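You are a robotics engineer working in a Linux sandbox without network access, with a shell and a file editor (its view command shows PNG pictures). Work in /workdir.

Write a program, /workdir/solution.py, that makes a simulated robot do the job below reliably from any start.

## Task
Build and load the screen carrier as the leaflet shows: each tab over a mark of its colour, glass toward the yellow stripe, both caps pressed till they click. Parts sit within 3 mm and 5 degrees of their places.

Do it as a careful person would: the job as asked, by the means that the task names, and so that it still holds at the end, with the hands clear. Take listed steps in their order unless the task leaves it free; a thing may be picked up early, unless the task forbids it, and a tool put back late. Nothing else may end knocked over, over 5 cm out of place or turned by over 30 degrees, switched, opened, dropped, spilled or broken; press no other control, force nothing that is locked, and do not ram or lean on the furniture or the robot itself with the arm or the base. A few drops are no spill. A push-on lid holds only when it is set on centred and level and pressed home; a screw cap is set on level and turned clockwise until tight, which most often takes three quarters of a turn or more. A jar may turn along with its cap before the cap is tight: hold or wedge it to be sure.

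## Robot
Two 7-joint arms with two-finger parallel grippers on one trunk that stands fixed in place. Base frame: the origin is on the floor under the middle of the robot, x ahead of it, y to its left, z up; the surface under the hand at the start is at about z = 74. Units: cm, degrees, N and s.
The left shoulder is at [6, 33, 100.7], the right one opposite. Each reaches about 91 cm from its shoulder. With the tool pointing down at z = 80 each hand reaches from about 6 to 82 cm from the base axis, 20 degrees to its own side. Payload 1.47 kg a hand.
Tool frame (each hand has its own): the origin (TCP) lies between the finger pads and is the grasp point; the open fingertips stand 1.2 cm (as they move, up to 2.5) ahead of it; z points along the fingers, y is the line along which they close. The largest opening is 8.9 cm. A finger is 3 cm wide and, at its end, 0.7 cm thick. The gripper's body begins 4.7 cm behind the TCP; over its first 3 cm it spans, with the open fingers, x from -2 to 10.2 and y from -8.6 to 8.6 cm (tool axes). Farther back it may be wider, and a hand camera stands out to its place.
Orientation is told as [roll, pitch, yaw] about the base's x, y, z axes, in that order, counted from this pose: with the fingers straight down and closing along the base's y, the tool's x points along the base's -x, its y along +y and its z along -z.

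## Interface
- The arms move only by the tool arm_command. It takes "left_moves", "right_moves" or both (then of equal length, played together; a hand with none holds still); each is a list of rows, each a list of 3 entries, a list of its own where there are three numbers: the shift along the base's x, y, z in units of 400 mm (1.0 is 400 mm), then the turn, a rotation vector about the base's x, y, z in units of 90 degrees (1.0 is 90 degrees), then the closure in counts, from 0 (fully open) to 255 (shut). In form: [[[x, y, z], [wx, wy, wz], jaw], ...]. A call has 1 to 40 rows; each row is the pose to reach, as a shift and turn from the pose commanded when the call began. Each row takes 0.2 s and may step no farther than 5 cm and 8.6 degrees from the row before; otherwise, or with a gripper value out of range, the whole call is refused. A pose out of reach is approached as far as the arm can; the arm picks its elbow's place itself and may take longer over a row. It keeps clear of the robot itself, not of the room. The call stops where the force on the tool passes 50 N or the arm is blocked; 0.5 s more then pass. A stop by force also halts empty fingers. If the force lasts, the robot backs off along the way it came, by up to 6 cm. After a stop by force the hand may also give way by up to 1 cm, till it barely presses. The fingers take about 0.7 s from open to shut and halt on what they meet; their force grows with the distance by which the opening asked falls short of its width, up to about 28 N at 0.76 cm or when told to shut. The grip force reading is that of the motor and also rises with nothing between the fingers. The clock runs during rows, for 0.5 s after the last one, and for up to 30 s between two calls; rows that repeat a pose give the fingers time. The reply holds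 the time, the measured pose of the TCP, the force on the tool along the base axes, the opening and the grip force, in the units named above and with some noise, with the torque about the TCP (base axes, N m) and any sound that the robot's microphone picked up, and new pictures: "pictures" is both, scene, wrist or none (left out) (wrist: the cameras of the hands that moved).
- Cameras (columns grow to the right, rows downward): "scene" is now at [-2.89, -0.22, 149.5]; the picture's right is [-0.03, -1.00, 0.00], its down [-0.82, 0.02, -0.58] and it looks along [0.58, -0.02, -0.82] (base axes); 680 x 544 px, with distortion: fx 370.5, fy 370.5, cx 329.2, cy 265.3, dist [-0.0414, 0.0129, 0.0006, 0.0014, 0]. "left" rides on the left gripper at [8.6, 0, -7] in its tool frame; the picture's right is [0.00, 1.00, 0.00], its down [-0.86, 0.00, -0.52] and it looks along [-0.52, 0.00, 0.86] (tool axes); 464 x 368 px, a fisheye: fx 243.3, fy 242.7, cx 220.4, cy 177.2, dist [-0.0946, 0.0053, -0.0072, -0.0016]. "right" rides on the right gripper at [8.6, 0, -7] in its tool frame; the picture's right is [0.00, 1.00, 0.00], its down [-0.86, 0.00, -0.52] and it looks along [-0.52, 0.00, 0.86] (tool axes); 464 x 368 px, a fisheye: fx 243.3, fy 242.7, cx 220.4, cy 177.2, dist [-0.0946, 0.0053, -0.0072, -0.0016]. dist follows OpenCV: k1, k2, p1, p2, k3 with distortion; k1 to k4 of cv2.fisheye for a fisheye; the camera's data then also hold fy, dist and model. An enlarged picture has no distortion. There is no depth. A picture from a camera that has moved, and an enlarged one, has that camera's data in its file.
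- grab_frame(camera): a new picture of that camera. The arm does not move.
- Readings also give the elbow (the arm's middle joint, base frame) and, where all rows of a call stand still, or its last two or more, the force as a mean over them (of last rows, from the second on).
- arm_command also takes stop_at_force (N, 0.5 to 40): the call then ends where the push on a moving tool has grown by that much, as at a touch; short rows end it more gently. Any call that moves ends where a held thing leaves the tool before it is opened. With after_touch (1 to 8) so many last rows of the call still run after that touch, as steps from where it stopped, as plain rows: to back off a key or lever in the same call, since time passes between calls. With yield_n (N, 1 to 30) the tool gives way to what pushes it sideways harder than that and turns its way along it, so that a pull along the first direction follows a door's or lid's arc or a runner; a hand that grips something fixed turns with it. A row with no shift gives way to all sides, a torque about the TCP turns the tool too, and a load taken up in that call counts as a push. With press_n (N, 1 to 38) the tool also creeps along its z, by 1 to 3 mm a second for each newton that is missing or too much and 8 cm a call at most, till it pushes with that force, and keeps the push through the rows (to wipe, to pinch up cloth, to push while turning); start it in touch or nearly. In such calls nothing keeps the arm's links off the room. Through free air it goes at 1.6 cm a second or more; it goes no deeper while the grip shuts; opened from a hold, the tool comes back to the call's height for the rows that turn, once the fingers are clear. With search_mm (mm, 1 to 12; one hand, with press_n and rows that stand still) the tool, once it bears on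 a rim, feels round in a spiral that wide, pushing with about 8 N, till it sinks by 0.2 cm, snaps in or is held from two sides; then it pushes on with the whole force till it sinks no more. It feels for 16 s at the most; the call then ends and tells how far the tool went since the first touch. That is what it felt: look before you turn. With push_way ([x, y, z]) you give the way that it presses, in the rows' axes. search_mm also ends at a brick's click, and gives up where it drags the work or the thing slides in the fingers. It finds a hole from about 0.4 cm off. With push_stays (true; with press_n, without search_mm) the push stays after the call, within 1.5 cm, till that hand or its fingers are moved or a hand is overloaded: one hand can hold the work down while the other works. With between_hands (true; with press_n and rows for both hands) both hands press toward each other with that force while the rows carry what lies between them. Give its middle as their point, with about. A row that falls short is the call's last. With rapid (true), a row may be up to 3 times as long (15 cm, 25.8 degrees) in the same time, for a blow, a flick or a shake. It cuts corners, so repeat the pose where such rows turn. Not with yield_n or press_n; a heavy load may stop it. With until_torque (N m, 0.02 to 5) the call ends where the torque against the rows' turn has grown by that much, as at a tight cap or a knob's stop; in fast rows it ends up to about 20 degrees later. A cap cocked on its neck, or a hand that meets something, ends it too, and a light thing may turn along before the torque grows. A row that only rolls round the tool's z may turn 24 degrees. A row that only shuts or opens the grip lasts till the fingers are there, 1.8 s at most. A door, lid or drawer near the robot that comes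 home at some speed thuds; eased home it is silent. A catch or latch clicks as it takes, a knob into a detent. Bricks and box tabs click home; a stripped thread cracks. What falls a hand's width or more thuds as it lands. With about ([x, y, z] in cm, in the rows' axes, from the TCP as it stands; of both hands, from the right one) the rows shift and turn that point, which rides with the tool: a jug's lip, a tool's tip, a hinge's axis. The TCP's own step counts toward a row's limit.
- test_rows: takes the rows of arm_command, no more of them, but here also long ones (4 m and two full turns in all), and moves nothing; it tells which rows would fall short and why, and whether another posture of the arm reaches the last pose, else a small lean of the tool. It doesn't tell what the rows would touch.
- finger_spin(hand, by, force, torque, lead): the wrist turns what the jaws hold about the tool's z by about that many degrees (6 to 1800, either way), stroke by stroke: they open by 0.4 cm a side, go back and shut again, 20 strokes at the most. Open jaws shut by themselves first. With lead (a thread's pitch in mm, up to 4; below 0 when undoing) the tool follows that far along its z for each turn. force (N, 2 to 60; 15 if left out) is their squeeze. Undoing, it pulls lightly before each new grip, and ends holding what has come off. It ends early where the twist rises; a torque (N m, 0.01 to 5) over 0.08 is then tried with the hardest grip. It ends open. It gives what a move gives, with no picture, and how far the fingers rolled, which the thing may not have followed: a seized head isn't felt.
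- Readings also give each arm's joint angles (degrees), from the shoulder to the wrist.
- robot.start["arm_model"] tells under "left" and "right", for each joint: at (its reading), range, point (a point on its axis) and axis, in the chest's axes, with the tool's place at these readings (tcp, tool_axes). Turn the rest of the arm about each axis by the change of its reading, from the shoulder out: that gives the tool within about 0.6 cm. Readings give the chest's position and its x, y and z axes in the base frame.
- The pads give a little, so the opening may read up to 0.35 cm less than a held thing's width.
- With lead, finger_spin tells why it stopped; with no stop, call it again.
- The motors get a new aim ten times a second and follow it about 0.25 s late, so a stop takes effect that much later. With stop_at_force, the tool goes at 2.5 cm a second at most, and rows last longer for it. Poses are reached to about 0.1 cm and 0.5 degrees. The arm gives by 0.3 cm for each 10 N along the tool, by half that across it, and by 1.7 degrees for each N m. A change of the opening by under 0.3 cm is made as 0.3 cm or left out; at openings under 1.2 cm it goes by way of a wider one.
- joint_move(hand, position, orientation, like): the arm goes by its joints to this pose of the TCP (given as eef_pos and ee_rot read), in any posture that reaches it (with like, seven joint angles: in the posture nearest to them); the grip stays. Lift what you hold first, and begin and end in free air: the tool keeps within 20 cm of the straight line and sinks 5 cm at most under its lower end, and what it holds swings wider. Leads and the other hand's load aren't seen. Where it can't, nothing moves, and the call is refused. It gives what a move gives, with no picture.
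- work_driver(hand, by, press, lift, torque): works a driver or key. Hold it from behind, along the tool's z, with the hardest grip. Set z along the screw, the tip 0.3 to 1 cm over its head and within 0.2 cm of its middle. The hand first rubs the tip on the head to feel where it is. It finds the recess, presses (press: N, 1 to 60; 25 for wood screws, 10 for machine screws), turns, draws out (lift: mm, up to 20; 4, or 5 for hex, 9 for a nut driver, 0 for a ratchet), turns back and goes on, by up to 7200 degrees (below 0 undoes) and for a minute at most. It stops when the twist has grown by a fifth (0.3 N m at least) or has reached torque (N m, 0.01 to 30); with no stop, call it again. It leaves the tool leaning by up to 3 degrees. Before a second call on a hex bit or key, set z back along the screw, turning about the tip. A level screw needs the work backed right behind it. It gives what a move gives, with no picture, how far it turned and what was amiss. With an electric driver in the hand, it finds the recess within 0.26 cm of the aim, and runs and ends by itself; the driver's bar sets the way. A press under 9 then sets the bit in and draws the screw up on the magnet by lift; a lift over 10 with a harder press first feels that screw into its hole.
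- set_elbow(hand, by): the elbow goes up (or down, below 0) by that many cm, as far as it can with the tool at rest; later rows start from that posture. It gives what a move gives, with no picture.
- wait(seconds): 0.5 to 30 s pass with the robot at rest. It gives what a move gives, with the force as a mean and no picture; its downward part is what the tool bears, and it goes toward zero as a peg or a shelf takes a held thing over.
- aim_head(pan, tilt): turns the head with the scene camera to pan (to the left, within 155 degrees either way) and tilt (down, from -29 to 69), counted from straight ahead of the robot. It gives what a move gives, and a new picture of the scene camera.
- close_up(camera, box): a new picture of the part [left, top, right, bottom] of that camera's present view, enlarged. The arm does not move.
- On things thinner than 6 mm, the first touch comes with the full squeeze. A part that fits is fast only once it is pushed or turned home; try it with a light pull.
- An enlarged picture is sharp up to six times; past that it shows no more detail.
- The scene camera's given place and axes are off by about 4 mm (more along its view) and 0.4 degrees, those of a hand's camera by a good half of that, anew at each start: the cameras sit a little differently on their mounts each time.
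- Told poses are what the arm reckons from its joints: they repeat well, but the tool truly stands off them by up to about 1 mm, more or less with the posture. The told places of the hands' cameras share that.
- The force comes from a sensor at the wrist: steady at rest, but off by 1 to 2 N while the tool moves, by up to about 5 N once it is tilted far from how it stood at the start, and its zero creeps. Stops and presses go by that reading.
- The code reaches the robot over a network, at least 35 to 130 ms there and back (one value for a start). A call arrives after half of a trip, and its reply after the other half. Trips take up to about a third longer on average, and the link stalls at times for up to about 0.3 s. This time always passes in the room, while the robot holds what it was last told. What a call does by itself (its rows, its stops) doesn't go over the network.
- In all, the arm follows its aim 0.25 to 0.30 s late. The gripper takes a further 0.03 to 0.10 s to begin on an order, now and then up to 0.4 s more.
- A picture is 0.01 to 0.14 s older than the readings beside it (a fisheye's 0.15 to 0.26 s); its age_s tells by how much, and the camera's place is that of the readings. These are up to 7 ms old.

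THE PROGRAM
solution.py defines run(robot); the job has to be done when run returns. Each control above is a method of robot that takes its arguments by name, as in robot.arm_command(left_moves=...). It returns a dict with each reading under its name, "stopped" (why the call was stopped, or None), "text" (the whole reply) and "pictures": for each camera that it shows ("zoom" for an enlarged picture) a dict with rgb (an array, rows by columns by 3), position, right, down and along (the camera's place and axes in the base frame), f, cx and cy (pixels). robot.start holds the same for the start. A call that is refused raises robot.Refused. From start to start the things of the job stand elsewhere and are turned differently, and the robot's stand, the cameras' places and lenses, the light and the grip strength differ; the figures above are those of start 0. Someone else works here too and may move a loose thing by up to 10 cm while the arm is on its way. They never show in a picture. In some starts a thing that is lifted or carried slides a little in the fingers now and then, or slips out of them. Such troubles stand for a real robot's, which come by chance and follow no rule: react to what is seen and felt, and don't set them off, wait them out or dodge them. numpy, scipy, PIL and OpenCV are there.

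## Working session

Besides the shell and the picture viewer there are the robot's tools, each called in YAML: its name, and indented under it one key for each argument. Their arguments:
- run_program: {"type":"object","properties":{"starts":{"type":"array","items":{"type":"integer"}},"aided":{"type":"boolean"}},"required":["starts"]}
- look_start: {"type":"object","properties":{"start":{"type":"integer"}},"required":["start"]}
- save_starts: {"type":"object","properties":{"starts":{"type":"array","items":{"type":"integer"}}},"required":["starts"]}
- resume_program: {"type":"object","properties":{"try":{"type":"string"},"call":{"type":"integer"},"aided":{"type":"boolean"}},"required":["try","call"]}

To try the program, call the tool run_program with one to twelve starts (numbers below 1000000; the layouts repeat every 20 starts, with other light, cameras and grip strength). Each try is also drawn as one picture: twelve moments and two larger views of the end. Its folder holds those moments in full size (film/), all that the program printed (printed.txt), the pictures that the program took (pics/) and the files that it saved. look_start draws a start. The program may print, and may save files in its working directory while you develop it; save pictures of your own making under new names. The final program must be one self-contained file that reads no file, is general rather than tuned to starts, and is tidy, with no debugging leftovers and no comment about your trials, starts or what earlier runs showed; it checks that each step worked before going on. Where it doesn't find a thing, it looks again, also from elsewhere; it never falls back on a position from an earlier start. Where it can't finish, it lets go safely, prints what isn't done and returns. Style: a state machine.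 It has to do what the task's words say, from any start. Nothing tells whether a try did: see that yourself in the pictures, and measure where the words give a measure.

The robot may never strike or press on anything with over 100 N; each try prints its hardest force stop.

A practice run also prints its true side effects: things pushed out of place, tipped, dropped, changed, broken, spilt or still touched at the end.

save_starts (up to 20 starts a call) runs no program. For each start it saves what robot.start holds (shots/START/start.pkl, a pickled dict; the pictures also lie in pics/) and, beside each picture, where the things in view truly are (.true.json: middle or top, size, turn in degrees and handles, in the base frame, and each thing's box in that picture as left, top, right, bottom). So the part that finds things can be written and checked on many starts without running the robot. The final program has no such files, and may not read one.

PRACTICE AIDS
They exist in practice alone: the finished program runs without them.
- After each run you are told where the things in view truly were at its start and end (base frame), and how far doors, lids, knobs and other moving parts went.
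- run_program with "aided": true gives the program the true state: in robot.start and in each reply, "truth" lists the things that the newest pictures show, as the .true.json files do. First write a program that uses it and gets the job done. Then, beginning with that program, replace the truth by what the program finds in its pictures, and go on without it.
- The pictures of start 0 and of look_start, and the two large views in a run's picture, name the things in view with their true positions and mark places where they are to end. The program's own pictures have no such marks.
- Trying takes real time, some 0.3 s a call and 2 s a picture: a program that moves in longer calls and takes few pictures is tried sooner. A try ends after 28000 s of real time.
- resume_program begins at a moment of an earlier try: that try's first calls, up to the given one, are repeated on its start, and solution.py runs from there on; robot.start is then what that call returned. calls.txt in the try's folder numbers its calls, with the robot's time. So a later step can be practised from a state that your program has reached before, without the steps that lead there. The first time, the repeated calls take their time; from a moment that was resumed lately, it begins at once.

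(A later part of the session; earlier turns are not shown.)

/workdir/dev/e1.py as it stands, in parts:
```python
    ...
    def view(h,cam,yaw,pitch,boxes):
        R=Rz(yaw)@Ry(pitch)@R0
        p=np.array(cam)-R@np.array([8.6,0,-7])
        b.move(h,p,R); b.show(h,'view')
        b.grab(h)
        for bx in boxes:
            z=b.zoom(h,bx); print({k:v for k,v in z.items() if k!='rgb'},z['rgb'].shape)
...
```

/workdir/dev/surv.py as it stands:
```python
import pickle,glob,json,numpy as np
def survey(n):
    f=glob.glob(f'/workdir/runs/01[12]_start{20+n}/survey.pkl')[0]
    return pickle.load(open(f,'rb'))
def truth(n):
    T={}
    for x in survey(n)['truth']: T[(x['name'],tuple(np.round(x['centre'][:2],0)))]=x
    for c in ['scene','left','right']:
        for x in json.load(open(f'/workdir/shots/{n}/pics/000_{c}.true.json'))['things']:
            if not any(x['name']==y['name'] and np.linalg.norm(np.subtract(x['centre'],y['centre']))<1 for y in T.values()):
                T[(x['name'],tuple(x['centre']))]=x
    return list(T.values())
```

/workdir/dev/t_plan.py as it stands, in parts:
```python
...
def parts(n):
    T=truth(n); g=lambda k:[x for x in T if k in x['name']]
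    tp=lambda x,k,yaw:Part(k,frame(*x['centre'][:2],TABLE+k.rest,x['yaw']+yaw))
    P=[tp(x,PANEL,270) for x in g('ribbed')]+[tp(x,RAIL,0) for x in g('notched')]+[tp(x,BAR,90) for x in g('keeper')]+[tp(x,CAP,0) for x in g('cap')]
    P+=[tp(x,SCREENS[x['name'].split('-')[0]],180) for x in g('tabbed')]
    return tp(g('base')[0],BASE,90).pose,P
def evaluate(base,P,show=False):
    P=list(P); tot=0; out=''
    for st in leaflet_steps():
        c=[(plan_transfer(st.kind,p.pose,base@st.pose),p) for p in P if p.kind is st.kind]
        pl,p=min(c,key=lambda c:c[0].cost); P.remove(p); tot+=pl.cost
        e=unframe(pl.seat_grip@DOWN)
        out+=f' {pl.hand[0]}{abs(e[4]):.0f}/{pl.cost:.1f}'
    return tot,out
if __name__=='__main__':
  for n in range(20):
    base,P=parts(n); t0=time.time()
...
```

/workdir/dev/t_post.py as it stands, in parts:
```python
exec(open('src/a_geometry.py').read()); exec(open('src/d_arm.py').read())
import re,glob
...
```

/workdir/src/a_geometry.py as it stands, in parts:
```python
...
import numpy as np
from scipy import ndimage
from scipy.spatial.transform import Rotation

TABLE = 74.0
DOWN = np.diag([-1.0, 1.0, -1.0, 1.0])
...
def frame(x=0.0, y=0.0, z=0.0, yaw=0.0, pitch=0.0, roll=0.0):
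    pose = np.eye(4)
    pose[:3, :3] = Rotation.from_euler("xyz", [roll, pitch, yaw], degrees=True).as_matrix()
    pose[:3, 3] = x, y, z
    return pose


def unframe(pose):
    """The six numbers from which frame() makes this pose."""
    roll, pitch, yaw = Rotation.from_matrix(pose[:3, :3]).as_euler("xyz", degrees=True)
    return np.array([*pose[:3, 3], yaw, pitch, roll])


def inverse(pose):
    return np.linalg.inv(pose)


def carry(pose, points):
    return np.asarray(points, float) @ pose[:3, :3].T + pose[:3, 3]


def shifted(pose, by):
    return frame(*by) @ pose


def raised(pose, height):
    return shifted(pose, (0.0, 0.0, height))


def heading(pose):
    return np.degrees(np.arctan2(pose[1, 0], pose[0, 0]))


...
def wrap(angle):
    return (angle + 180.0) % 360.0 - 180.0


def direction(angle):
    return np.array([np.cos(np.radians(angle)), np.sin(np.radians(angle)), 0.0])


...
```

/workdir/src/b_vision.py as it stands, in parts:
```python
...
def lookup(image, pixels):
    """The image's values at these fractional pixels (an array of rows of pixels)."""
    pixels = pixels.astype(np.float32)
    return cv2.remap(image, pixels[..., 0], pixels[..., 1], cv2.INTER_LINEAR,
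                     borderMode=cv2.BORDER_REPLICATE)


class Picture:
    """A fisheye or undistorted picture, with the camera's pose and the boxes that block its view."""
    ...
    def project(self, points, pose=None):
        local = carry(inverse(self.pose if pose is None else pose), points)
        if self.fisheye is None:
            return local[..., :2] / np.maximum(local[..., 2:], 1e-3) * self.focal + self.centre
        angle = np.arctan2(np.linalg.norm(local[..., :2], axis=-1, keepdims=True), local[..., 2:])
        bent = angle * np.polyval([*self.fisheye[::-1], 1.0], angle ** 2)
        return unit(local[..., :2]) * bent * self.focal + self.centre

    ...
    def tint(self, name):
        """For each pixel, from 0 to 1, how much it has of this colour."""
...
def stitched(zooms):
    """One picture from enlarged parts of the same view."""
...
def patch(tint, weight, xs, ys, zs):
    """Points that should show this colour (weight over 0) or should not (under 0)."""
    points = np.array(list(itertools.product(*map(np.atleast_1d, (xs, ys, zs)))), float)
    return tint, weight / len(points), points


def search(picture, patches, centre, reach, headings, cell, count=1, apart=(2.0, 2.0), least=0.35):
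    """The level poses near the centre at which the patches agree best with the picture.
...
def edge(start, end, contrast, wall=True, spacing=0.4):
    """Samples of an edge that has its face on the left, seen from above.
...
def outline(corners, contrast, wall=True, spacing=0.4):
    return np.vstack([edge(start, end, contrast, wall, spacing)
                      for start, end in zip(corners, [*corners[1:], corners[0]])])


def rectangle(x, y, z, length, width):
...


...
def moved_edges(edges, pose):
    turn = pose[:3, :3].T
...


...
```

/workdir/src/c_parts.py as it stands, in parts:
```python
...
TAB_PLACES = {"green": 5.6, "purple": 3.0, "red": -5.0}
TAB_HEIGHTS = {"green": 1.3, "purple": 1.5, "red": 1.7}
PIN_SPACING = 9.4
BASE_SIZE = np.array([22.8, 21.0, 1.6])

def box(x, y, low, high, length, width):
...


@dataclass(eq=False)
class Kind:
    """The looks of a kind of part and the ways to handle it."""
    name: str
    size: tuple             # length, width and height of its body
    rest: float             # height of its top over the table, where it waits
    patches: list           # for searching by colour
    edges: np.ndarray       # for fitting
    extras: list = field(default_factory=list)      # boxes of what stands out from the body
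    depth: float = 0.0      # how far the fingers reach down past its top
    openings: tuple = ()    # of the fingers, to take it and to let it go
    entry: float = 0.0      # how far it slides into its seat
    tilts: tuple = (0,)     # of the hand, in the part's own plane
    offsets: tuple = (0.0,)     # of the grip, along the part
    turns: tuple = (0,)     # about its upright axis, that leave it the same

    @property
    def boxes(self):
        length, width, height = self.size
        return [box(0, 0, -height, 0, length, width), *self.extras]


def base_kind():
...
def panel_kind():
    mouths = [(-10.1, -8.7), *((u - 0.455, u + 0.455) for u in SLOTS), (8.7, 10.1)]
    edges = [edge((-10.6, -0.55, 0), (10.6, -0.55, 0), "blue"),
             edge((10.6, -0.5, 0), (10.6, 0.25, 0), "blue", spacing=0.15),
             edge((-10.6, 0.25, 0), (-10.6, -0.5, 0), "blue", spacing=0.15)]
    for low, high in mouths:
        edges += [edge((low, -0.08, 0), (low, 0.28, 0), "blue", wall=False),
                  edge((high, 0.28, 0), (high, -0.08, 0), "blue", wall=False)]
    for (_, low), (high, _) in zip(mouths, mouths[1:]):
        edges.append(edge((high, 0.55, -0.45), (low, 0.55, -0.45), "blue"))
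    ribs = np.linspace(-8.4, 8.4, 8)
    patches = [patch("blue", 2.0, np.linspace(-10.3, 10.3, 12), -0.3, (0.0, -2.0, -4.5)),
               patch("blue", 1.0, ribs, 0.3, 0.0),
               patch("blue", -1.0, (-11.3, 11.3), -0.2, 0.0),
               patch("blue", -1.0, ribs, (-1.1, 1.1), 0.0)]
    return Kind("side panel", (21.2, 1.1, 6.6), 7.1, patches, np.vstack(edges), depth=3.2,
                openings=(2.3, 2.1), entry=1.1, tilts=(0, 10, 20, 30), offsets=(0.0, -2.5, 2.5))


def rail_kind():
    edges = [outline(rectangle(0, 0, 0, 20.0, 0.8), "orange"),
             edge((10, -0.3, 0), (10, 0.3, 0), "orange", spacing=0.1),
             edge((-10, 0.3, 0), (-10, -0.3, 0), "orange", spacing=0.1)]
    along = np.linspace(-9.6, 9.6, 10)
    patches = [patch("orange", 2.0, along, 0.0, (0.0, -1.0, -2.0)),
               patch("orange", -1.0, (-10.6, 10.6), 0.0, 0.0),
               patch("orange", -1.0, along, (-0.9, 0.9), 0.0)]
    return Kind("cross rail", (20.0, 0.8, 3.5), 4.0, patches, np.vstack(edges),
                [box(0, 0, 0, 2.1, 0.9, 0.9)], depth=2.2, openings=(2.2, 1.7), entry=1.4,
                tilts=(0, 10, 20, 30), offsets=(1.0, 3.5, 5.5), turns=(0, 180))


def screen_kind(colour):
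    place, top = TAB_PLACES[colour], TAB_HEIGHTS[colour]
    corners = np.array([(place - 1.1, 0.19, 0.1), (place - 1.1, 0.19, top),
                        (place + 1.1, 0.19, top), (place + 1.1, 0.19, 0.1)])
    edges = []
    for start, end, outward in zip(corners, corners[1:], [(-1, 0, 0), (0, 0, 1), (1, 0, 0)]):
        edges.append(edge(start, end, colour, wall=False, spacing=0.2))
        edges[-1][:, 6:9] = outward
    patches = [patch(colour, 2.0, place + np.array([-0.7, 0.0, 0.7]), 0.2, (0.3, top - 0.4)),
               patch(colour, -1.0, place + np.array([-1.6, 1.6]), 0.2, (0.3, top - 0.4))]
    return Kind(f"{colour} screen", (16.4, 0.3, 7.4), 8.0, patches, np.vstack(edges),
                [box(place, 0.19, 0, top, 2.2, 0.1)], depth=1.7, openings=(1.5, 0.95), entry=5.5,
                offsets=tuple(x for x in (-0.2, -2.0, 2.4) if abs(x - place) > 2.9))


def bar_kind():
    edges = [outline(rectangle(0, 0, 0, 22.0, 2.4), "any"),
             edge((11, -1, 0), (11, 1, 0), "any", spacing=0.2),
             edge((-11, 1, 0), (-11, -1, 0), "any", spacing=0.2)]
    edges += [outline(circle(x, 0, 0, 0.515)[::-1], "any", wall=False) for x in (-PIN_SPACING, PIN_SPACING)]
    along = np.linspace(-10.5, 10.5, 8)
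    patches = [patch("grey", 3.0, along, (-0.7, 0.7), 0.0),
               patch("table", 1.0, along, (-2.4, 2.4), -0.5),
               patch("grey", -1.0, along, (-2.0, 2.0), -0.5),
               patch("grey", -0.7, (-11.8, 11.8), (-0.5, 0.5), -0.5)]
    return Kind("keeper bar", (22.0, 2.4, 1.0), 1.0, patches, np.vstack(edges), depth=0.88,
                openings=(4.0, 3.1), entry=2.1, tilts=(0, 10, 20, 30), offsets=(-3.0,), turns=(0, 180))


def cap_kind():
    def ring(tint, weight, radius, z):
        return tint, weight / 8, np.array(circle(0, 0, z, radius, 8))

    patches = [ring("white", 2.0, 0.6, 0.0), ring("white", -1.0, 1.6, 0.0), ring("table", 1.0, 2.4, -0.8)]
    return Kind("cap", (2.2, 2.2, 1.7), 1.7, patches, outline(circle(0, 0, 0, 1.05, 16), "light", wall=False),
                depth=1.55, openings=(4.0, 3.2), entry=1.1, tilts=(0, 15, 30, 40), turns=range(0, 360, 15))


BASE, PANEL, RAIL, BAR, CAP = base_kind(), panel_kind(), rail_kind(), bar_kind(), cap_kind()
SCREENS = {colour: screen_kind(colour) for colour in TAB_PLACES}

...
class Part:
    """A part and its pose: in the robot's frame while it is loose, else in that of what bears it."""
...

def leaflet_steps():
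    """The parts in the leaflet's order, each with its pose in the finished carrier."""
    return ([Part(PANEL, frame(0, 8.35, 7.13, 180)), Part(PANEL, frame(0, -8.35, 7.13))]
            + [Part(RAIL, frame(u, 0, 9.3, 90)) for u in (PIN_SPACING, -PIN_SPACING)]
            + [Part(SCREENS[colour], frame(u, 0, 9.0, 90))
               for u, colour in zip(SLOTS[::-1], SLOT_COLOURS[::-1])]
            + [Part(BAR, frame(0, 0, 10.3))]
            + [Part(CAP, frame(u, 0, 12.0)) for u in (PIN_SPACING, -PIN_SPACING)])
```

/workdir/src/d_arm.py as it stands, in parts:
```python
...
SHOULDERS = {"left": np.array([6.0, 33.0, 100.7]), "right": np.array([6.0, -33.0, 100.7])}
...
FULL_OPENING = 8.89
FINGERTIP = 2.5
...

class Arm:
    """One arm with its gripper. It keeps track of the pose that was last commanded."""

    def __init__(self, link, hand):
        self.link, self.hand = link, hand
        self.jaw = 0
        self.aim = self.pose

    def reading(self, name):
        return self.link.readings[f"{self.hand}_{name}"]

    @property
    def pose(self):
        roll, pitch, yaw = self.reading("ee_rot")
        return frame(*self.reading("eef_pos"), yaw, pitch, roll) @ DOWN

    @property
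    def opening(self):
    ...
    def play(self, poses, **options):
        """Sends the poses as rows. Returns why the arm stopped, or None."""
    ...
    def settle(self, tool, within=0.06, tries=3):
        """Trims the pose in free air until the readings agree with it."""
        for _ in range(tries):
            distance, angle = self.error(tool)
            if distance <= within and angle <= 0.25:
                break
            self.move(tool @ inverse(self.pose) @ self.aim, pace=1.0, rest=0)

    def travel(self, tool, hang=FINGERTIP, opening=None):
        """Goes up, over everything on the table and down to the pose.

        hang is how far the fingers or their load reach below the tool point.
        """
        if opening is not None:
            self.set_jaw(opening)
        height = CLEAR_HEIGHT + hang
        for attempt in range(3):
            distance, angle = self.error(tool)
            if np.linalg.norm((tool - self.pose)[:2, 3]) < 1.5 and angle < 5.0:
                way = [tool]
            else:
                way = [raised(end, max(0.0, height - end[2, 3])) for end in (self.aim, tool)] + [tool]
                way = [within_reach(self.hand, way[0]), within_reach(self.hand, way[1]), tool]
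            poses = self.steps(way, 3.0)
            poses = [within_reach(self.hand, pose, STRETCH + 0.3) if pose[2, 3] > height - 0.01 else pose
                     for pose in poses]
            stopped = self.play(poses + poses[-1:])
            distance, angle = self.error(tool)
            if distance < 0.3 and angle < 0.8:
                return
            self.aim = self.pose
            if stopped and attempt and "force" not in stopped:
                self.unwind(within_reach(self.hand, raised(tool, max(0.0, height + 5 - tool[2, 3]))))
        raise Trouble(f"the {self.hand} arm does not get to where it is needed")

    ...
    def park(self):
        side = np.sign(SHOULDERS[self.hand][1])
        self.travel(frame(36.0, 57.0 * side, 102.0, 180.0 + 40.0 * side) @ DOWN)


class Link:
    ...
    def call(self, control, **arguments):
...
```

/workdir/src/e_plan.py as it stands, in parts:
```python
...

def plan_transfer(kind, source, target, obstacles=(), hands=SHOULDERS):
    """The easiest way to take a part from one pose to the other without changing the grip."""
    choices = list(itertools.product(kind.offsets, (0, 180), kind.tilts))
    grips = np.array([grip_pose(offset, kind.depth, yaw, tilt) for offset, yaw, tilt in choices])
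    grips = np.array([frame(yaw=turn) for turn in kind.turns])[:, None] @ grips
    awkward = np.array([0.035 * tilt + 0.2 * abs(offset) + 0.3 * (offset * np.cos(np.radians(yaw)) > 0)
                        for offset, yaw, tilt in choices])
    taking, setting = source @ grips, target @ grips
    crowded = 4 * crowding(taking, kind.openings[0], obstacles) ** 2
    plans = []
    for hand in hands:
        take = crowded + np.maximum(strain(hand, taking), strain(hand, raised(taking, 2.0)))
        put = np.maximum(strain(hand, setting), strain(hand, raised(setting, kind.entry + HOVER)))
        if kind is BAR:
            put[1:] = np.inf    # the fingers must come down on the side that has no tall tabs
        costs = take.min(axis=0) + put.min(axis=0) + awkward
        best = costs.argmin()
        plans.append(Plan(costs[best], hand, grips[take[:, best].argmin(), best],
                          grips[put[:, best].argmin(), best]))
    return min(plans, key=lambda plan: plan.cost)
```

```bash
cd /workdir; cat >> dev/surv.py <<'E'
_truth=truth
def truth(n):
    T=_truth(n)
    extra={7:[87.1,-20.9],9:[72.5,-36.8]}
    if sum('cap' in x['name'] for x in T)<2: T.append({'name':'locking cap','centre':extra[n]+[74.8],'yaw':0})
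    return T
E
sed -i 's/  for n in range(20):/  for n in range(7,20):/' dev/t_plan.py; python dev/t_plan.py
```

```text
7 drag 3.0 first [3] best 5 5.1  l0/0.0 l0/0.0 l0/0.2 l0/0.2 r0/0.5 r0/0.0 r0/0.0 r0/0.0 r0/0.0 r0/0.0 r0/1.8 l0/0.6 r15/0.5 r30/1.1
8 drag 0 first [5] best 9 2.7  l0/0.0 l0/0.8 l0/0.2 l0/0.2 r0/0.0 r0/0.0 r0/0.0 r0/0.0 r0/0.0 r0/0.0 r0/0.2 l0/0.9 r0/0.2 r0/0.0
9 drag 0 first [0] best 0 4.2  l0/0.0 l0/0.4 l0/0.2 l0/0.2 r0/1.6 r0/0.2 l0/0.0 r0/0.0 r0/0.0 r0/0.0 r0/0.0 l0/0.9 r15/0.5 r0/0.0
10 drag 3.5 first [9] best 11 2.9  l0/0.0 l0/0.0 l0/0.2 l0/0.2 r0/0.2 r0/0.0 r0/0.0 r0/0.0 r0/0.0 r0/0.0 r0/1.0 l0/0.7 l0/0.4 r0/0.0
11 drag 2.5 first [4] best 8 3.2  l0/0.0 l0/0.4 l0/0.2 l0/0.2 r0/0.0 r0/0.0 r0/0.0 r0/0.0 r0/0.0 r0/0.0 r0/1.6 l0/0.6 r0/0.0 r0/0.0
12 drag 2.0 first [15] best 17 4.0  l0/0.0 l0/0.0 l0/0.2 l0/0.2 r0/0.0 r0/0.0 r0/0.0 r0/0.0 r0/0.0 r0/0.0 r0/1.2 l0/0.6 r0/0.0 r30/1.5
13 drag 0 first [0] best 0 3.0  l0/0.0 r0/0.0 l0/0.2 l0/0.2 l0/0.0 r0/0.3 l0/0.1 r0/0.3 l0/0.2 r0/0.2 r0/0.1 l0/1.0 r0/0.0 r0/0.4
14 drag 0 first [4] best 8 1.3  l0/0.0 l0/0.0 l0/0.2 l0/0.2 r0/0.0 r0/0.0 r0/0.0 r0/0.0 r0/0.0 r0/0.0 r0/0.0 l0/0.6 r0/0.0 r0/0.0
15 drag 0 first [0] best 0 3.0  l0/0.0 l0/0.5 l0/0.2 l0/0.2 l0/0.5 r0/0.0 l0/0.0 r0/0.0 r0/0.0 l0/0.0 r0/0.0 l0/0.9 r15/0.5 r0/0.0
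16 drag 0 first [7] best 11 5.0  l0/0.5 l0/0.0 l0/0.2 r0/0.2 r0/0.0 r0/0.0 r0/0.0 r0/0.0 r0/0.0 r0/0.0 r0/0.0 l0/0.7 r0/0.0 r40/3.1
17 drag 0 first [0] best 0 1.8  l0/0.0 l0/0.0 l0/0.2 l0/0.2 r0/0.1 r0/0.0 r0/0.0 r0/0.0 r0/0.0 r0/0.0 r0/0.0 l0/0.6 r0/0.0 r15/0.5
18 drag 0 first [0] best 0 2.7  l0/0.5 l0/0.0 l0/0.2 l0/0.2 r0/0.0 r0/0.0 l0/0.0 r0/0.0 r0/0.0 l0/0.0 r0/0.5 l0/0.6 l0/0.0 r15/0.5
19 drag 0 first [0] best 0 1.4  l0/0.0 l0/0.0 l0/0.2 l0/0.2 r0/0.0 r0/0.0 r0/0.0 r0/0.0 r0/0.0 r0/0.0 r0/0.0 l0/0.6 r0/0.0 r0/0.1
```

```bash
cd /workdir; python - <<'E'
s=open('src/c_parts.py').read()
s=s.replace("""    tilts: tuple = (0,)     # of the hand, in the part's own plane
    offsets: tuple = (0.0,)     # of the grip, along the part
""","""    grips: list = field(default_factory=list)       # offset along it, yaw and tilt of the hand
""")
s=s.replace("tilts=(0, 10, 20, 30), offsets=(0.0, -2.5, 2.5))","grips=grips((0.0, -2.5, 2.5), (0, 10, 20, 30)))")
s=s.replace("tilts=(0, 10, 20, 30), offsets=(1.0, 3.5, 5.5), turns=(0, 180))","grips=grips((1.0, 3.5, 5.5), (0, 10, 20, 30)), turns=(0, 180))")
s=s.replace("tilts=(0, 10, 20, 30), offsets=(-3.0,), turns=(0, 180))","grips=grips((-3.0,), (0, 10, 20, 30)), turns=(0, 180))")
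s=s.replace("tilts=(0, 15, 30, 40), turns=range(0, 360, 15))","grips=grips((0.0,), (0, 15, 30, 40)), turns=range(0, 360, 15))")
s=s.replace("offsets=tuple(x for x in (-0.2, -2.0, 2.4) if abs(x - place) > 2.9))","grips=clear_of_tab)")
s=s.replace("""    return Kind(f"{colour} screen",""","""    clear_of_tab = [(offset, yaw, tilt) for offset, yaw, tilt in grips((-0.2, -2.0, 2.0), (0, 10, 20))
                    if min(abs(offset - lean * direction(yaw)[0] - place) for lean in (0, tilt / 19)) > 2.95]
    return Kind(f"{colour} screen",""")
s=s.replace("""@dataclass(eq=False)
class Kind:""","""def grips(offsets, tilts):
    return list(itertools.product(offsets, (0, 180), tilts))


@dataclass(eq=False)
class Kind:""")
open('src/c_parts.py','w').write(s)
s=open('src/e_plan.py').read()
s=s.replace("    choices = list(itertools.product(kind.offsets, (0, 180), kind.tilts))\n","").replace("in choices","in kind.grips")
s=s.replace("    grips = np.array([grip_pose","    holds = np.array([grip_pose").replace("    grips = np.array([frame(yaw=turn) for turn in kind.turns])[:, None] @ grips","    holds = np.array([frame(yaw=turn) for turn in kind.turns])[:, None] @ holds").replace("@ grips","@ holds").replace("grips[take","holds[take").replace("grips[put","holds[put")
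s+='''def far_edge(base):
    """The middle of the base's far edge, as a pose whose x points away from the robot."""
    turn = 90 * round(-heading(base) / 90)
    return base @ frame(yaw=turn) @ frame(BASE_SIZE[turn // 90 % 2] / 2)


def room_to_slide(picture, base, way):
    """How far the base can slide this way before it meets something or the table's edge."""
    length, width, _ = BASE_SIZE
    rim = carry(base, outline(rectangle(0, 0, 0, length + 0.6, width + 0.6), "any", spacing=1.0)[:, :3])
    for distance in range(1, 25):
        points = rim + distance * way
        outside = np.any(np.abs(carry(inverse(base), points)[:, :2]) > BASE_SIZE[:2] / 2 + 1.2, axis=1)
        outside &= (points - base[:3, 3]) @ way > 0
        if np.sum(lookup(picture.tint("table"), picture.project(points)[None])[0, outside] < 0.3) > 1:
            return distance - 1
    return 24


'''
open('src/e_plan.py','w').write(s)
E
cat > dev/t_plan2.py <<'E'
import sys,time; sys.path.insert(0,'dev')
from t_plan import *
for n in (7,8,9,10,11,12,14,16):
    base,P=parts(n); pic=stitched(survey(n)['zooms'])
    seen=search(pic,BASE.patches,np.array([62,0,74]),(30,40),np.arange(0,360,3),.4)[0][1]
    f=fit(pic,BASE.edges,seen,(1,1,0,3,0,0),.8); seen=f.pose
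    for p in P:
        if 'screen' in p.kind.name and n in (7,10,11,12): p.pose=shifted(p.pose,(-4,0,0))
    h=heading(far_edge(seen)); print(n,'edge',round(h),'support',round(f.support,2),np.round(unframe(seen)-unframe(base),1)[[0,1,3]])
    for a in (-25,-12,0,12,25):
        way=-direction(h+a); room=room_to_slide(pic,seen,way)
        R=[(evaluate(shifted(base,way*d),P),d) for d in range(0,room+1)]
        feas=[d for (t,o),d in R if t<IMPOSSIBLE]
        (t,o),d=min(R,key=lambda r:r[0][0]+.3*r[1]+2*(r[1]>0))
        print('   ',a,'room',room,'first',feas[:1],'best',d,f'{t:.1f}',o if a==0 or n==12 else '')
E
time python dev/t_plan2.py
```

```text
7 edge -2 support 0.85 [1.  0.1 0.1]
    -25 room 4 first [0] best 0 4.4 
    -12 room 4 first [0] best 0 4.4 
    0 room 4 first [0] best 0 4.4  l0/0.0 l0/0.0 l0/0.2 l0/0.2 r20/0.7 r10/0.4 l0/0.0 r0/0.1 r0/0.0 r0/0.0 r10/0.4 l0/0.6 r15/0.5 r30/1.1
    12 room 4 first [0] best 0 4.4 
    25 room 4 first [0] best 0 4.4 
8 edge -8 support 1.0 [0.5 0.4 0.7]
    -25 room 10 first [0] best 8 4.5 
    -12 room 9 first [0] best 8 3.8 
    0 room 9 first [0] best 9 3.1  l0/0.0 l0/0.8 l0/0.2 l0/0.2 r0/0.0 r0/0.0 r0/0.0 r0/0.0 r0/0.0 r0/0.0 r0/0.2 l0/0.9 r15/0.5 r0/0.0
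    12 room 9 first [0] best 9 2.5 
    25 room 9 first [0] best 9 3.2 
9 edge 0 support 0.97 [0.9 0.3 0.5]
    -25 room 6 first [0] best 0 3.1 
    -12 room 12 first [0] best 0 3.1 
    0 room 12 first [0] best 0 3.1  l0/0.0 l0/0.4 l0/0.2 l0/0.2 l10/0.5 r0/0.2 l0/0.0 r0/0.0 r0/0.0 r0/0.0 r0/0.0 l0/0.9 r15/0.5 r0/0.0
    12 room 12 first [0] best 0 3.1 
    25 room 9 first [0] best 0 3.1 
10 edge 7 support 0.93 [ 0.6 -0.1  0.2]
    -25 room 6 first [] best 6 144.6 
    -12 room 10 first [6] best 10 2.9 
    0 room 10 first [6] best 10 2.6  l0/0.0 l0/0.0 l0/0.2 l0/0.2 r0/0.4 r0/0.0 r0/0.0 r0/0.0 r0/0.0 r0/0.0 r0/0.5 l0/0.7 l0/0.4 r0/0.0
    12 room 11 first [6] best 10 2.4 
    25 room 12 first [6] best 12 2.1 
11 edge 15 support 0.88 [-0.3 -0.3 -0.6]
    -25 room 6 first [4] best 6 2.7 
    -12 room 6 first [4] best 6 3.4 
    0 room 6 first [5] best 6 6.4  l0/0.0 l10/4.2 l10/0.8 l0/0.2 r0/0.0 r0/0.0 r0/0.0 r0/0.0 r0/0.0 r0/0.0 r0/0.0 l0/0.6 r0/0.4 r0/0.0
    12 room 7 first [] best 7 108.8 
    25 room 8 first [] best 8 255.4 
12 edge -9 support 0.82 [-0.9 -0.4  0.4]
    -25 room 8 first [] best 8 685.9  l0/0.0 l0/0.0 l0/0.2 l0/0.2 r0/0.0 r0/0.0 l0/0.3 r10/1.1 l0/0.6 r20/1.8 r10/679.4 l0/0.6 r0/0.0 r30/1.5
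    -12 room 7 first [] best 7 481.9  l0/0.0 l0/0.0 l0/0.2 l0/0.2 r0/0.0 r0/0.0 r0/0.0 r0/0.8 l0/0.6 r20/1.0 r20/476.7 l0/0.6 r0/0.0 r30/1.5
    0 room 7 first [] best 7 388.8  l0/0.0 l0/0.0 l0/0.2 l0/0.2 r0/0.0 r0/0.0 r0/0.0 r0/0.4 l0/0.6 r20/1.0 r20/384.1 l0/0.6 r0/0.0 r30/1.5
    12 room 7 first [] best 7 250.9  l0/0.0 l0/0.0 l0/0.2 l0/0.2 r0/0.0 r0/0.0 r0/0.0 r0/0.0 r0/0.5 l0/0.6 r10/247.1 l0/0.6 r0/0.0 r30/1.5
    25 room 7 first [] best 7 168.5  l0/0.0 l0/0.0 l0/0.2 l0/0.2 r0/0.0 r0/0.0 r0/0.0 r0/0.0 r0/0.4 l0/0.6 r10/164.8 l0/0.6 r0/0.0 r30/1.5
14 edge 5 support 0.89 [-0.2 -0.5  0.3]
    -25 room 13 first [2] best 7 2.1 
    -12 room 12 first [2] best 8 1.4 
    0 room 12 first [2] best 8 1.5  l0/0.0 l0/0.0 l0/0.4 l0/0.2 r0/0.0 r0/0.0 r0/0.0 r0/0.0 r0/0.0 r0/0.0 r0/0.0 l0/0.6 r0/0.0 r0/0.0
    12 room 13 first [3] best 8 1.6 
    25 room 12 first [4] best 8 2.4 
16 edge 3 support 0.74 [1.3 0.1 0.4]
    -25 room 6 first [5] best 6 12.2 
    -12 room 13 first [4] best 10 5.0 
    0 room 13 first [10] best 12 5.0  l0/0.5 l0/0.0 l0/0.2 r0/0.2 r0/0.0 r0/0.0 r0/0.0 r0/0.0 r0/0.0 r0/0.0 r0/0.0 l0/0.7 r0/0.0 r40/3.1
    12 room 12 first [] best 4 139.8 
    25 room 6 first [] best 5 157.4 
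real	0m33.790s
user	0m33.370s
sys	0m0.336s
```

```bash
cd /workdir; python - <<'E'
s=open('src/a_geometry.py').read()
s=s.replace("from scipy import ndimage\n","from scipy import ndimage\nfrom scipy.optimize import linear_sum_assignment\n")
s=s.replace("def raised(pose, height):","def distance(one, other):\n    \"\"\"Between two poses, seen from above.\"\"\"\n    return np.linalg.norm((one - other)[:2, 3])\n\n\ndef raised(pose, height):")
open('src/a_geometry.py','w').write(s)

s=open('src/d_arm.py').read()
s=s.replace("distance, angle = self.error","apart, angle = self.error").replace("if distance <= within","if apart <= within").replace("if distance < 0.3","if apart < 0.3").replace("np.linalg.norm((tool - self.pose)[:2, 3]) < 1.5","distance(tool, self.pose) < 1.5")
s=s.replace('''class Arm:
    """One arm with its gripper. It keeps track of the pose that was last commanded."""
''','''def gripper_boxes(opening):
    """What the gripper hides from its own camera, as boxes in the tool's frame."""
    half, tip = opening / 2, np.interp(opening, (2.4, 6.8, FULL_OPENING), (FINGERTIP, 1.9, 1.2))
    boxes = [box(0.0, 0.0, -8.0, -4.6, 8.8, 13.0)]
    for side in (-1, 1):
        boxes += [box(0.0, side * (half + 0.8), tip - 4.3, tip + 0.25, 3.5, 1.75),
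                  box(0.0, side * (0.8 * half + 1.5), -5.0, tip - 3.6, 4.0, 0.4 * half + 2.8),
                  box(0.0, side * 5.0, -5.0, -3.3, 4.0, 7.2)]
    return boxes


class Arm:
    """One arm with its gripper and camera. It keeps track of the pose that was last commanded."""
''')
s=s.replace("""        self.aim = self.pose

    def reading""","""        self.aim = self.pose
        self.camera_correction = np.eye(4)

    def look(self, things=()):
        \"\"\"A picture from the hand's camera. things are boxes, with poses, that may block the view.\"\"\"
        data = self.link.call("grab_frame", camera=self.hand)["pictures"][self.hand]
        picture = Picture(data, self.camera_correction)
        picture.blockers = [(self.pose, *each) for each in gripper_boxes(self.opening)] + list(things)
        return picture

    def reading""")
s=s.replace("""        self.travel(frame(36.0, 57.0 * side, 102.0, 180.0 + 40.0 * side) @ DOWN)""","""        place = frame(36.0, 57.0 * side, 102.0, 180.0 + 40.0 * side) @ DOWN
        if distance(self.pose, place) > 1.0:
            self.travel(place, opening=FULL_OPENING)""")
s=s.replace("stopped = self.play(poses + poses[-1:])\n            apart","stopped = self.play(poses + poses[-1:] * 2)\n            apart")
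open('src/d_arm.py','w').write(s)

s=open('src/c_parts.py').read()
s=s.replace("BASE, PANEL, RAIL, BAR, CAP = base_kind(), panel_kind(), rail_kind(), bar_kind(), cap_kind()\n",'''def holder_kind():
    """The screens' holder, with x along the screens. Its patches are those of a full one."""
    along = np.linspace(-7.5, 7.5, 5)
    patches = [patch("dark", 3.0, along, HOLDER_SLOTS, 7.8),
               patch("table", -1.0, (-8.6, 8.6), np.linspace(-10.3, 10.3, 5), 2.2),
               patch("table", -1.0, along, (-10.3, 10.3), 2.2),
               patch("dark", -1.0, (-9.4, 9.4), HOLDER_SLOTS, 7.8),
               patch("dark", -1.0, along, (-10.2, 10.2), 7.8),
               patch("table", 1.0, (-10.0, 10.0), np.linspace(-10, 10, 5), 0.0),
               patch("table", 1.0, along, (-11.8, 11.8), 0.0)]
    return Kind("screen holder", (18.0, 21.5, 0.0), 0.0, patches,
                outline(rectangle(0, 0, 2.2, 18.0, 21.5), "any", spacing=0.7), [box(0, 0, 0, 2.2, 18.0, 21.5)])


BASE, HOLDER = base_kind(), holder_kind()
PANEL, RAIL, BAR, CAP = panel_kind(), rail_kind(), bar_kind(), cap_kind()
''')
s=s.replace("PIN_SPACING = 9.4\n","HOLDER_SLOTS = np.linspace(-8.7, 8.7, 7)\nPIN_SPACING = 9.4\n")
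s=s.replace('''def leaflet_steps():''','''def boxes_of(parts, pose=np.eye(4)):
    return [(pose @ part.pose, *each) for part in parts for each in part.kind.boxes]


def edges_of(parts):
    return np.vstack([moved_edges(part.kind.edges, part.pose) for part in parts])


def patches_of(parts):
    return [(tint, weight, carry(part.pose, points).round(2))
            for part in parts for tint, weight, points in part.kind.patches]


def leaflet_steps():''')
open('src/c_parts.py','w').write(s)

s=open('src/e_plan.py').read()
s=s.replace("def far_edge(base):",'''def plan_kind(sources, targets, obstacles=()):
    """Shares parts of one kind out among their seats. Returns (part, seat, plan) for each."""
    plans = [[plan_transfer(source.kind, source.pose, target.pose, obstacles) for source in sources]
             for target in targets]
    pairs = zip(*linear_sum_assignment([[plan.cost for plan in row] for row in plans]))
    return [(sources[j], targets[i], plans[i][j]) for i, j in pairs]


def cost_of_job(base, loose, steps):
    total = 0.0
    for kind in {part.kind for part in loose}:
        seats = [Part(kind, base @ step.pose) for step in steps if step.kind is kind]
        total += sum(plan.cost for *_, plan in plan_kind([part for part in loose if part.kind is kind], seats))
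    return total


def far_edge(base):''')
s=s.replace("        costs = take.min(axis=0) + put.min(axis=0) + awkward\n","        across = SHOULDERS[hand][1] * (source - target)[1, 3] < 0\n        costs = take.min(axis=0) + put.min(axis=0) + awkward + 0.4 * across\n")
s=s.replace("obstacles=(), hands=SHOULDERS):","obstacles=()):").replace("for hand in hands:","for hand in SHOULDERS:")
s=s.replace("for distance in range(1, 25):\n        points = rim + distance * way","for step in range(1, 25):\n        points = rim + step * way").replace("return distance - 1","return step - 1")
s=s.replace("def far_edge(base):",'''def plan_slide(picture, base, loose, steps):
    """The shift of the base toward the robot that makes the job easiest; it may be none."""
    def cost(shift):
        return cost_of_job(shifted(base, shift + (0.7, 0.0, 0.0)), loose, steps)

    options = [(cost(np.zeros(3)), np.zeros(3))]
    for lean in (-20, -10, 0, 10, 20):
        way = -direction(heading(far_edge(base)) + lean)
        for length in range(room_to_slide(picture, base, way), 2, -2):
            effort = 3.0 + 0.25 * length + abs(lean) / 30
            if effort < min(total for total, _ in options):
                options.append((effort + cost(length * way), length * way))
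    return min(options, key=lambda option: option[0])[1]


def far_edge(base):''')
open('src/e_plan.py','w').write(s)
E
cat > dev/t_plan3.py <<'E'
import sys,time; sys.path.insert(0,'dev')
from t_plan import *
for n in range(20):
    base,P=parts(n); pic=stitched(survey(n)['zooms']); t0=time.time()
    seen=search(pic,BASE.patches,np.array([62,0,74]),(30,40),np.arange(0,360,3),.4)[0][1]
    seen=fit(pic,BASE.edges,seen,(1,1,0,3,0,0),.8).pose
    pic.pose=base@inverse(seen)@pic.pose
    H=[(round(s,2),p) for s,p in search(pic,HOLDER.patches,np.array([62,0,74]),(35,55),np.arange(0,180,2),.3,4,(8,8),0) if distance(p,base)>16]
    mid=[p for p in P if 'screen' in p.kind.name]; c=np.mean([p.pose[:3,3] for p in mid],0)
    hold=' '.join(f'{s}({p[0,3]-c[0]:.1f},{p[1,3]-c[1]:.1f},{(heading(p)-heading(mid[0].pose)+90)%180-90:.0f})' for s,p in H[:2])
    for p in P:
        if 'screen' in p.kind.name and n in (7,10,11,12): p.pose=shifted(p.pose,(-4,0,0))
    sh=plan_slide(pic,base,P,leaflet_steps()); b=shifted(base,sh); o=''
    for kind in [PANEL,RAIL,*SCREENS.values(),BAR,CAP]:
        for _,_,pl in plan_kind([p for p in P if p.kind is kind],[Part(kind,b@s.pose) for s in leaflet_steps() if s.kind is kind]):
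            o+=f' {pl.hand[0]}{abs(unframe(pl.seat_grip@DOWN)[4]):.0f}/{pl.cost:.1f}'
    print(n,hold,np.round(sh[:2],1),o,f'{time.time()-t0:.0f}s')
E
python dev/t_plan3.py
```

```text
0 0.58(0.1,0.1,-1) 0.25(41.5,-19.1,-3) [0. 0.]  l0/0.0 l0/0.0 l0/0.2 l0/0.2 r0/0.0 r0/0.0 r0/0.0 r0/0.0 r0/0.0 r0/0.0 r0/0.0 l0/0.6 r0/0.0 r0/0.0 1s
1 0.59(-0.3,0.5,-3) 0.28(-9.0,0.5,-3) [0. 0.]  l0/0.0 r0/0.9 r0/0.6 l0/0.2 r0/0.0 r0/0.0 r0/0.0 r0/0.0 r0/0.0 r0/0.0 r0/0.0 l0/0.6 r0/0.0 r15/0.5 1s
2 0.62(0.1,-0.0,-1) 0.37(2.8,48.3,3) [0. 0.]  l0/0.2 l0/0.0 l0/0.2 l0/0.2 r0/0.0 r0/0.0 r10/0.4 r0/0.0 r0/0.0 r0/0.0 r0/0.0 l10/1.0 r0/0.4 r15/0.5 1s
3 0.62(0.1,0.1,-1) 0.29(-8.6,0.1,-1) [0. 0.]  l0/0.0 r0/0.4 r0/0.6 l0/0.2 r0/0.0 r0/0.0 r0/0.0 r0/0.0 r0/0.0 r0/0.0 r0/0.0 l0/0.6 r0/0.0 r15/0.5 1s
4 0.56(-0.1,0.4,-1) 0.28(-8.8,0.1,-3) [0. 0.]  l0/0.0 l0/0.0 l0/0.2 l0/0.2 r0/0.0 r0/0.0 r0/0.0 r0/0.0 r0/0.0 r0/0.0 r0/0.0 l0/0.6 r15/0.5 l0/0.4 1s
5 0.63(-0.2,-0.1,-1) 0.35(-8.0,2.0,-9) [0. 0.]  l0/0.0 l0/1.0 r10/1.0 l0/0.2 r0/0.0 r0/0.1 r0/0.1 r0/0.0 r0/0.0 r0/0.0 r0/0.0 l0/0.9 r0/0.3 r15/0.5 1s
6 0.57(-0.2,0.2,-2) 0.29(-8.9,0.5,-2) [0. 0.]  l0/0.0 l0/0.0 l0/0.2 l0/0.2 r0/0.0 r0/0.0 r0/0.0 r0/0.0 r0/0.0 r0/0.0 r0/0.0 l0/0.6 r0/0.0 r15/0.5 1s
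7 0.67(0.1,-0.4,-3) 0.43(-8.3,0.5,-7) [0. 0.]  l0/0.0 l0/0.0 l0/0.2 l0/0.2 r0/0.0 r0/0.0 r10/0.4 r10/0.4 r0/0.1 r20/0.7 r10/0.4 l0/0.6 r15/0.5 r30/1.1 2s
8 0.56(-0.5,0.3,-2) 0.39(-3.8,48.3,-16) [-8.9  1.4]  l0/0.0 l0/0.9 l0/0.2 l0/0.2 r0/0.0 r0/0.0 r0/0.2 r0/0.0 r0/0.0 r0/0.0 r0/0.0 l0/0.9 r15/0.5 r0/0.0 3s
9 0.72(-0.2,-0.1,-2) 0.36(-9.5,2.3,-2) [0. 0.]  l0/0.0 l0/0.4 l0/0.2 l0/0.2 r0/0.0 r0/0.0 r0/0.0 r0/0.0 r0/0.0 r10/0.7 r0/0.2 l0/0.9 r15/0.5 r0/0.0 1s
10 0.53(0.1,0.7,-4) 0.36(-8.0,-0.2,-6) [-10.5  -3.2]  l0/0.0 l0/0.0 l0/0.2 l0/0.2 r0/0.0 r0/0.0 r0/0.5 r0/0.0 r0/0.0 r0/0.0 r0/0.0 l0/0.6 r15/0.5 r0/0.0 3s
11 0.52(0.3,0.9,2) 0.36(-7.8,1.2,-6) [-6.   0.4]  l0/0.0 l0/0.7 l10/0.6 l0/0.2 r0/0.0 r0/0.0 r0/0.0 r0/0.0 r0/0.0 r0/0.0 r0/0.0 l0/0.6 r15/0.5 r0/0.0 2s
12 0.64(0.4,0.1,-1) 0.39(-7.7,1.6,-3) [-6.9 -1.3]  l0/0.0 l0/0.0 l0/0.2 l0/0.2 r0/0.7 r10/0.7 l0/1.0 r0/0.0 r0/0.0 r0/0.0 r0/0.0 l0/0.6 r0/0.0 r30/1.5 2s
13 0.53(-0.5,0.2,-2) 0.33(3.4,50.6,20) [0. 0.]  l0/0.0 l0/0.0 l0/0.2 l0/0.2 r0/0.3 r0/0.2 r0/0.1 r0/0.3 r0/0.3 r0/0.3 r0/0.3 l0/1.0 r0/0.0 r0/0.4 1s
14 0.56(-0.0,-0.1,-3) 0.3(-8.1,0.2,-11) [-8.  -0.7]  l0/0.0 l0/0.0 l0/0.3 l0/0.2 r0/0.0 r0/0.0 r0/0.0 r0/0.0 r0/0.0 r0/0.0 r0/0.0 l0/0.6 r0/0.0 r0/0.0 3s
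15 0.66(-0.0,0.1,-1) 0.35(-2.4,48.4,11) [0. 0.]  l0/0.0 l0/0.5 l0/0.2 l0/0.2 r0/0.0 r0/0.0 r0/0.0 r0/0.0 r0/0.0 r10/0.7 r0/0.0 l0/0.9 r15/0.5 r0/0.0 1s
16 0.6(-0.6,0.0,-2) 0.34(-1.2,45.6,-12) [-10.9   1.3]  l0/0.5 l0/0.0 l0/0.2 r0/0.6 r0/0.0 r0/0.0 r0/0.0 r0/0.0 r0/0.0 r0/0.0 r0/0.0 l0/0.7 r0/0.0 r40/3.1 3s
17 0.65(0.0,0.0,-1) 0.41(-0.3,50.7,5) [0. 0.]  l0/0.0 l0/0.0 l0/0.2 l0/0.2 r0/0.0 r0/0.0 r0/0.0 r0/0.0 r0/0.0 r0/0.1 r0/0.0 l0/0.6 r0/0.0 r15/0.5 1s
18 0.57(0.2,0.1,-1) 0.37(-1.9,47.2,-7) [0. 0.]  l0/0.5 l0/0.0 l0/0.2 l0/0.2 r0/0.0 r0/0.0 r10/0.4 r0/0.0 r0/0.0 r0/0.0 r0/0.0 l0/0.6 r0/0.0 l0/0.4 1s
19 0.52(0.3,0.5,-1) 0.38(-3.6,47.3,-5) [0. 0.]  l0/0.0 l0/0.0 l0/0.2 l0/0.2 r0/0.0 r0/0.0 r0/0.0 r0/0.0 r0/0.0 r0/0.0 r0/0.0 l0/0.6 r0/0.0 r0/0.1 1s
```

```bash
cd /workdir; python - <<'E'
s=open('src/c_parts.py').read()
s=s.replace('''               patch("table", 1.0, along, (-11.8, 11.8), 0.0)]
''','''               patch("table", 1.0, along, (-11.8, 11.8), 0.0)]
    for colour, place in TAB_PLACES.items():
        tabs = [side * place + x for side in (-1, 1) for x in (-0.8, 0.8)]
        patches += [patch(colour, 5.0, tabs, HOLDER_SLOTS, 8.8),
                    patch(colour, -5.0, tabs, HOLDER_SLOTS + 1.45, 8.8)]
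''')
s=s.replace('''def leaflet_steps():''','''def screens_in_holder(picture, holder):
    """Reads each slot's colour and which way its screen faces from the tabs."""
    screens = []
    for slot, turn, kind in itertools.product(HOLDER_SLOTS, (0, 180), SCREENS.values()):
        pose = frame(0.0, slot, kind.rest, turn)
        tint, _, points = kind.patches[0]
        share = lookup(picture.tint(tint), picture.project(carry(holder @ pose, points))[None]).mean()
        screens.append((share, Part(kind, pose)))
    best = [max(screens[k:k + 6], key=lambda pair: pair[0]) for k in range(0, len(screens), 6)]
    return [part for share, part in best if share > 0.25], [round(float(share),1) for share, part in best]


def leaflet_steps():''')
open('src/c_parts.py','w').write(s)
E
cat > dev/t_hold.py <<'E'
import sys,time; sys.path.insert(0,'dev')
from t_plan import *
for n in range(20):
    base,P=parts(n); pic=stitched(survey(n)['zooms']); t0=time.time()
    seen=search(pic,BASE.patches,np.array([62,0,74]),(30,40),np.arange(0,360,3),.4)[0][1]
    seen=fit(pic,BASE.edges,seen,(1,1,0,3,0,0),.8).pose
    pic.pose=base@inverse(seen)@pic.pose
    H=[(round(s,3),p) for s,p in search(pic,HOLDER.patches,np.array([62,0,74]),(35,55),np.arange(0,180,2),.3,4,(8,8),0) if distance(p,base)>16]
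    mid=[p for p in P if 'screen' in p.kind.name]; c=np.mean([p.pose[:3,3] for p in mid],0)
    hold=' '.join(f'{s}({p[0,3]-c[0]:.1f},{p[1,3]-c[1]:.1f},{(heading(p)-heading(mid[0].pose)+90)%180-90:.0f})' for s,p in H[:2])
    S,sh=screens_in_holder(pic,H[0][1])
    ok=[any(p.kind is q.kind and distance(p.pose,H[0][1]@q.pose)<1.5 and abs(wrap(heading(p.pose)-heading(H[0][1]@q.pose)))<20 for p in mid) for q in S]
    print(n,hold,sum(ok),sh,f'{time.time()-t0:.0f}s')
E
python dev/t_hold.py
```

```text
0 0.213(-0.2,0.1,1) 0.099(-8.9,0.1,1) 7 [1.0, 1.0, 1.0, 0.8, 1.0, 1.0, 1.0] 1s
1 0.211(-0.3,0.2,1) 0.1(-9.3,-0.1,1) 7 [1.0, 1.0, 1.0, 1.0, 1.0, 1.0, 1.0] 1s
2 0.192(-0.2,-0.0,1) 0.094(9.1,-0.3,-1) 7 [1.0, 1.0, 1.0, 1.0, 1.0, 1.0, 1.0] 1s
3 0.203(0.1,-0.2,-1) 0.109(35.8,-22.1,-3) 7 [1.0, 1.0, 1.0, 1.0, 1.0, 1.0, 1.0] 1s
4 0.188(-0.1,0.1,-1) 0.096(35.6,-11.6,-5) 7 [1.0, 1.0, 1.0, 1.0, 1.0, 1.0, 1.0] 1s
5 0.201(-0.2,-0.1,1) 0.116(34.9,-23.5,11) 7 [1.0, 1.0, 1.0, 1.0, 1.0, 1.0, 1.0] 1s
6 0.182(-0.5,0.2,-2) 0.1(-9.5,0.2,0) 7 [0.9, 1.0, 1.0, 1.0, 1.0, 1.0, 1.0] 1s
7 0.198(0.1,-0.7,-1) 0.135(-8.3,0.2,-5) 7 [0.7, 0.9, 0.9, 1.0, 1.0, 1.0, 1.0] 1s
8 0.182(-0.5,-0.0,0) 0.119(-8.6,-0.0,-8) 7 [0.9, 1.0, 1.0, 1.0, 1.0, 1.0, 1.0] 1s
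9 0.203(-0.2,-0.4,0) 0.116(36.4,-31.9,14) 7 [1.0, 1.0, 1.0, 1.0, 1.0, 1.0, 1.0] 1s
10 0.177(-0.2,0.1,0) 0.116(-8.3,-0.2,-6) 7 [1.0, 1.0, 1.0, 1.0, 1.0, 1.0, 1.0] 1s
11 0.171(-0.0,0.0,0) 0.122(-8.1,0.9,-4) 7 [1.0, 1.0, 1.0, 1.0, 1.0, 1.0, 1.0] 1s
12 0.19(0.4,0.1,-1) 0.125(-7.7,1.6,-3) 7 [0.9, 1.0, 1.0, 1.0, 1.0, 1.0, 1.0] 1s
13 0.211(-0.5,-0.1,0) 0.098(8.5,-1.6,-2) 7 [0.7, 1.0, 1.0, 1.0, 1.0, 1.0, 1.0] 1s
14 0.184(-0.3,-0.1,-1) 0.108(-8.4,-0.1,-9) 7 [1.0, 1.0, 1.0, 1.0, 1.0, 1.0, 1.0] 1s
15 0.192(-0.3,0.1,-1) 0.115(38.7,-28.1,15) 7 [1.0, 1.0, 1.0, 1.0, 1.0, 1.0, 1.0] 1s
16 0.194(-0.3,-0.3,0) 0.1(34.5,-21.6,-34) 7 [1.0, 1.0, 1.0, 1.0, 1.0, 1.0, 1.0] 1s
17 0.218(-0.3,0.3,1) 0.12(-9.0,0.6,1) 7 [0.9, 1.0, 1.0, 0.9, 1.0, 1.0, 1.0] 1s
18 0.196(-0.1,0.1,1) 0.116(35.9,-31.1,-7) 7 [1.0, 1.0, 1.0, 1.0, 1.0, 1.0, 1.0] 1s
19 0.176(0.3,-0.1,1) 0.106(-7.8,0.8,-7) 7 [1.0, 1.0, 1.0, 1.0, 1.0, 1.0, 1.0] 1s
```

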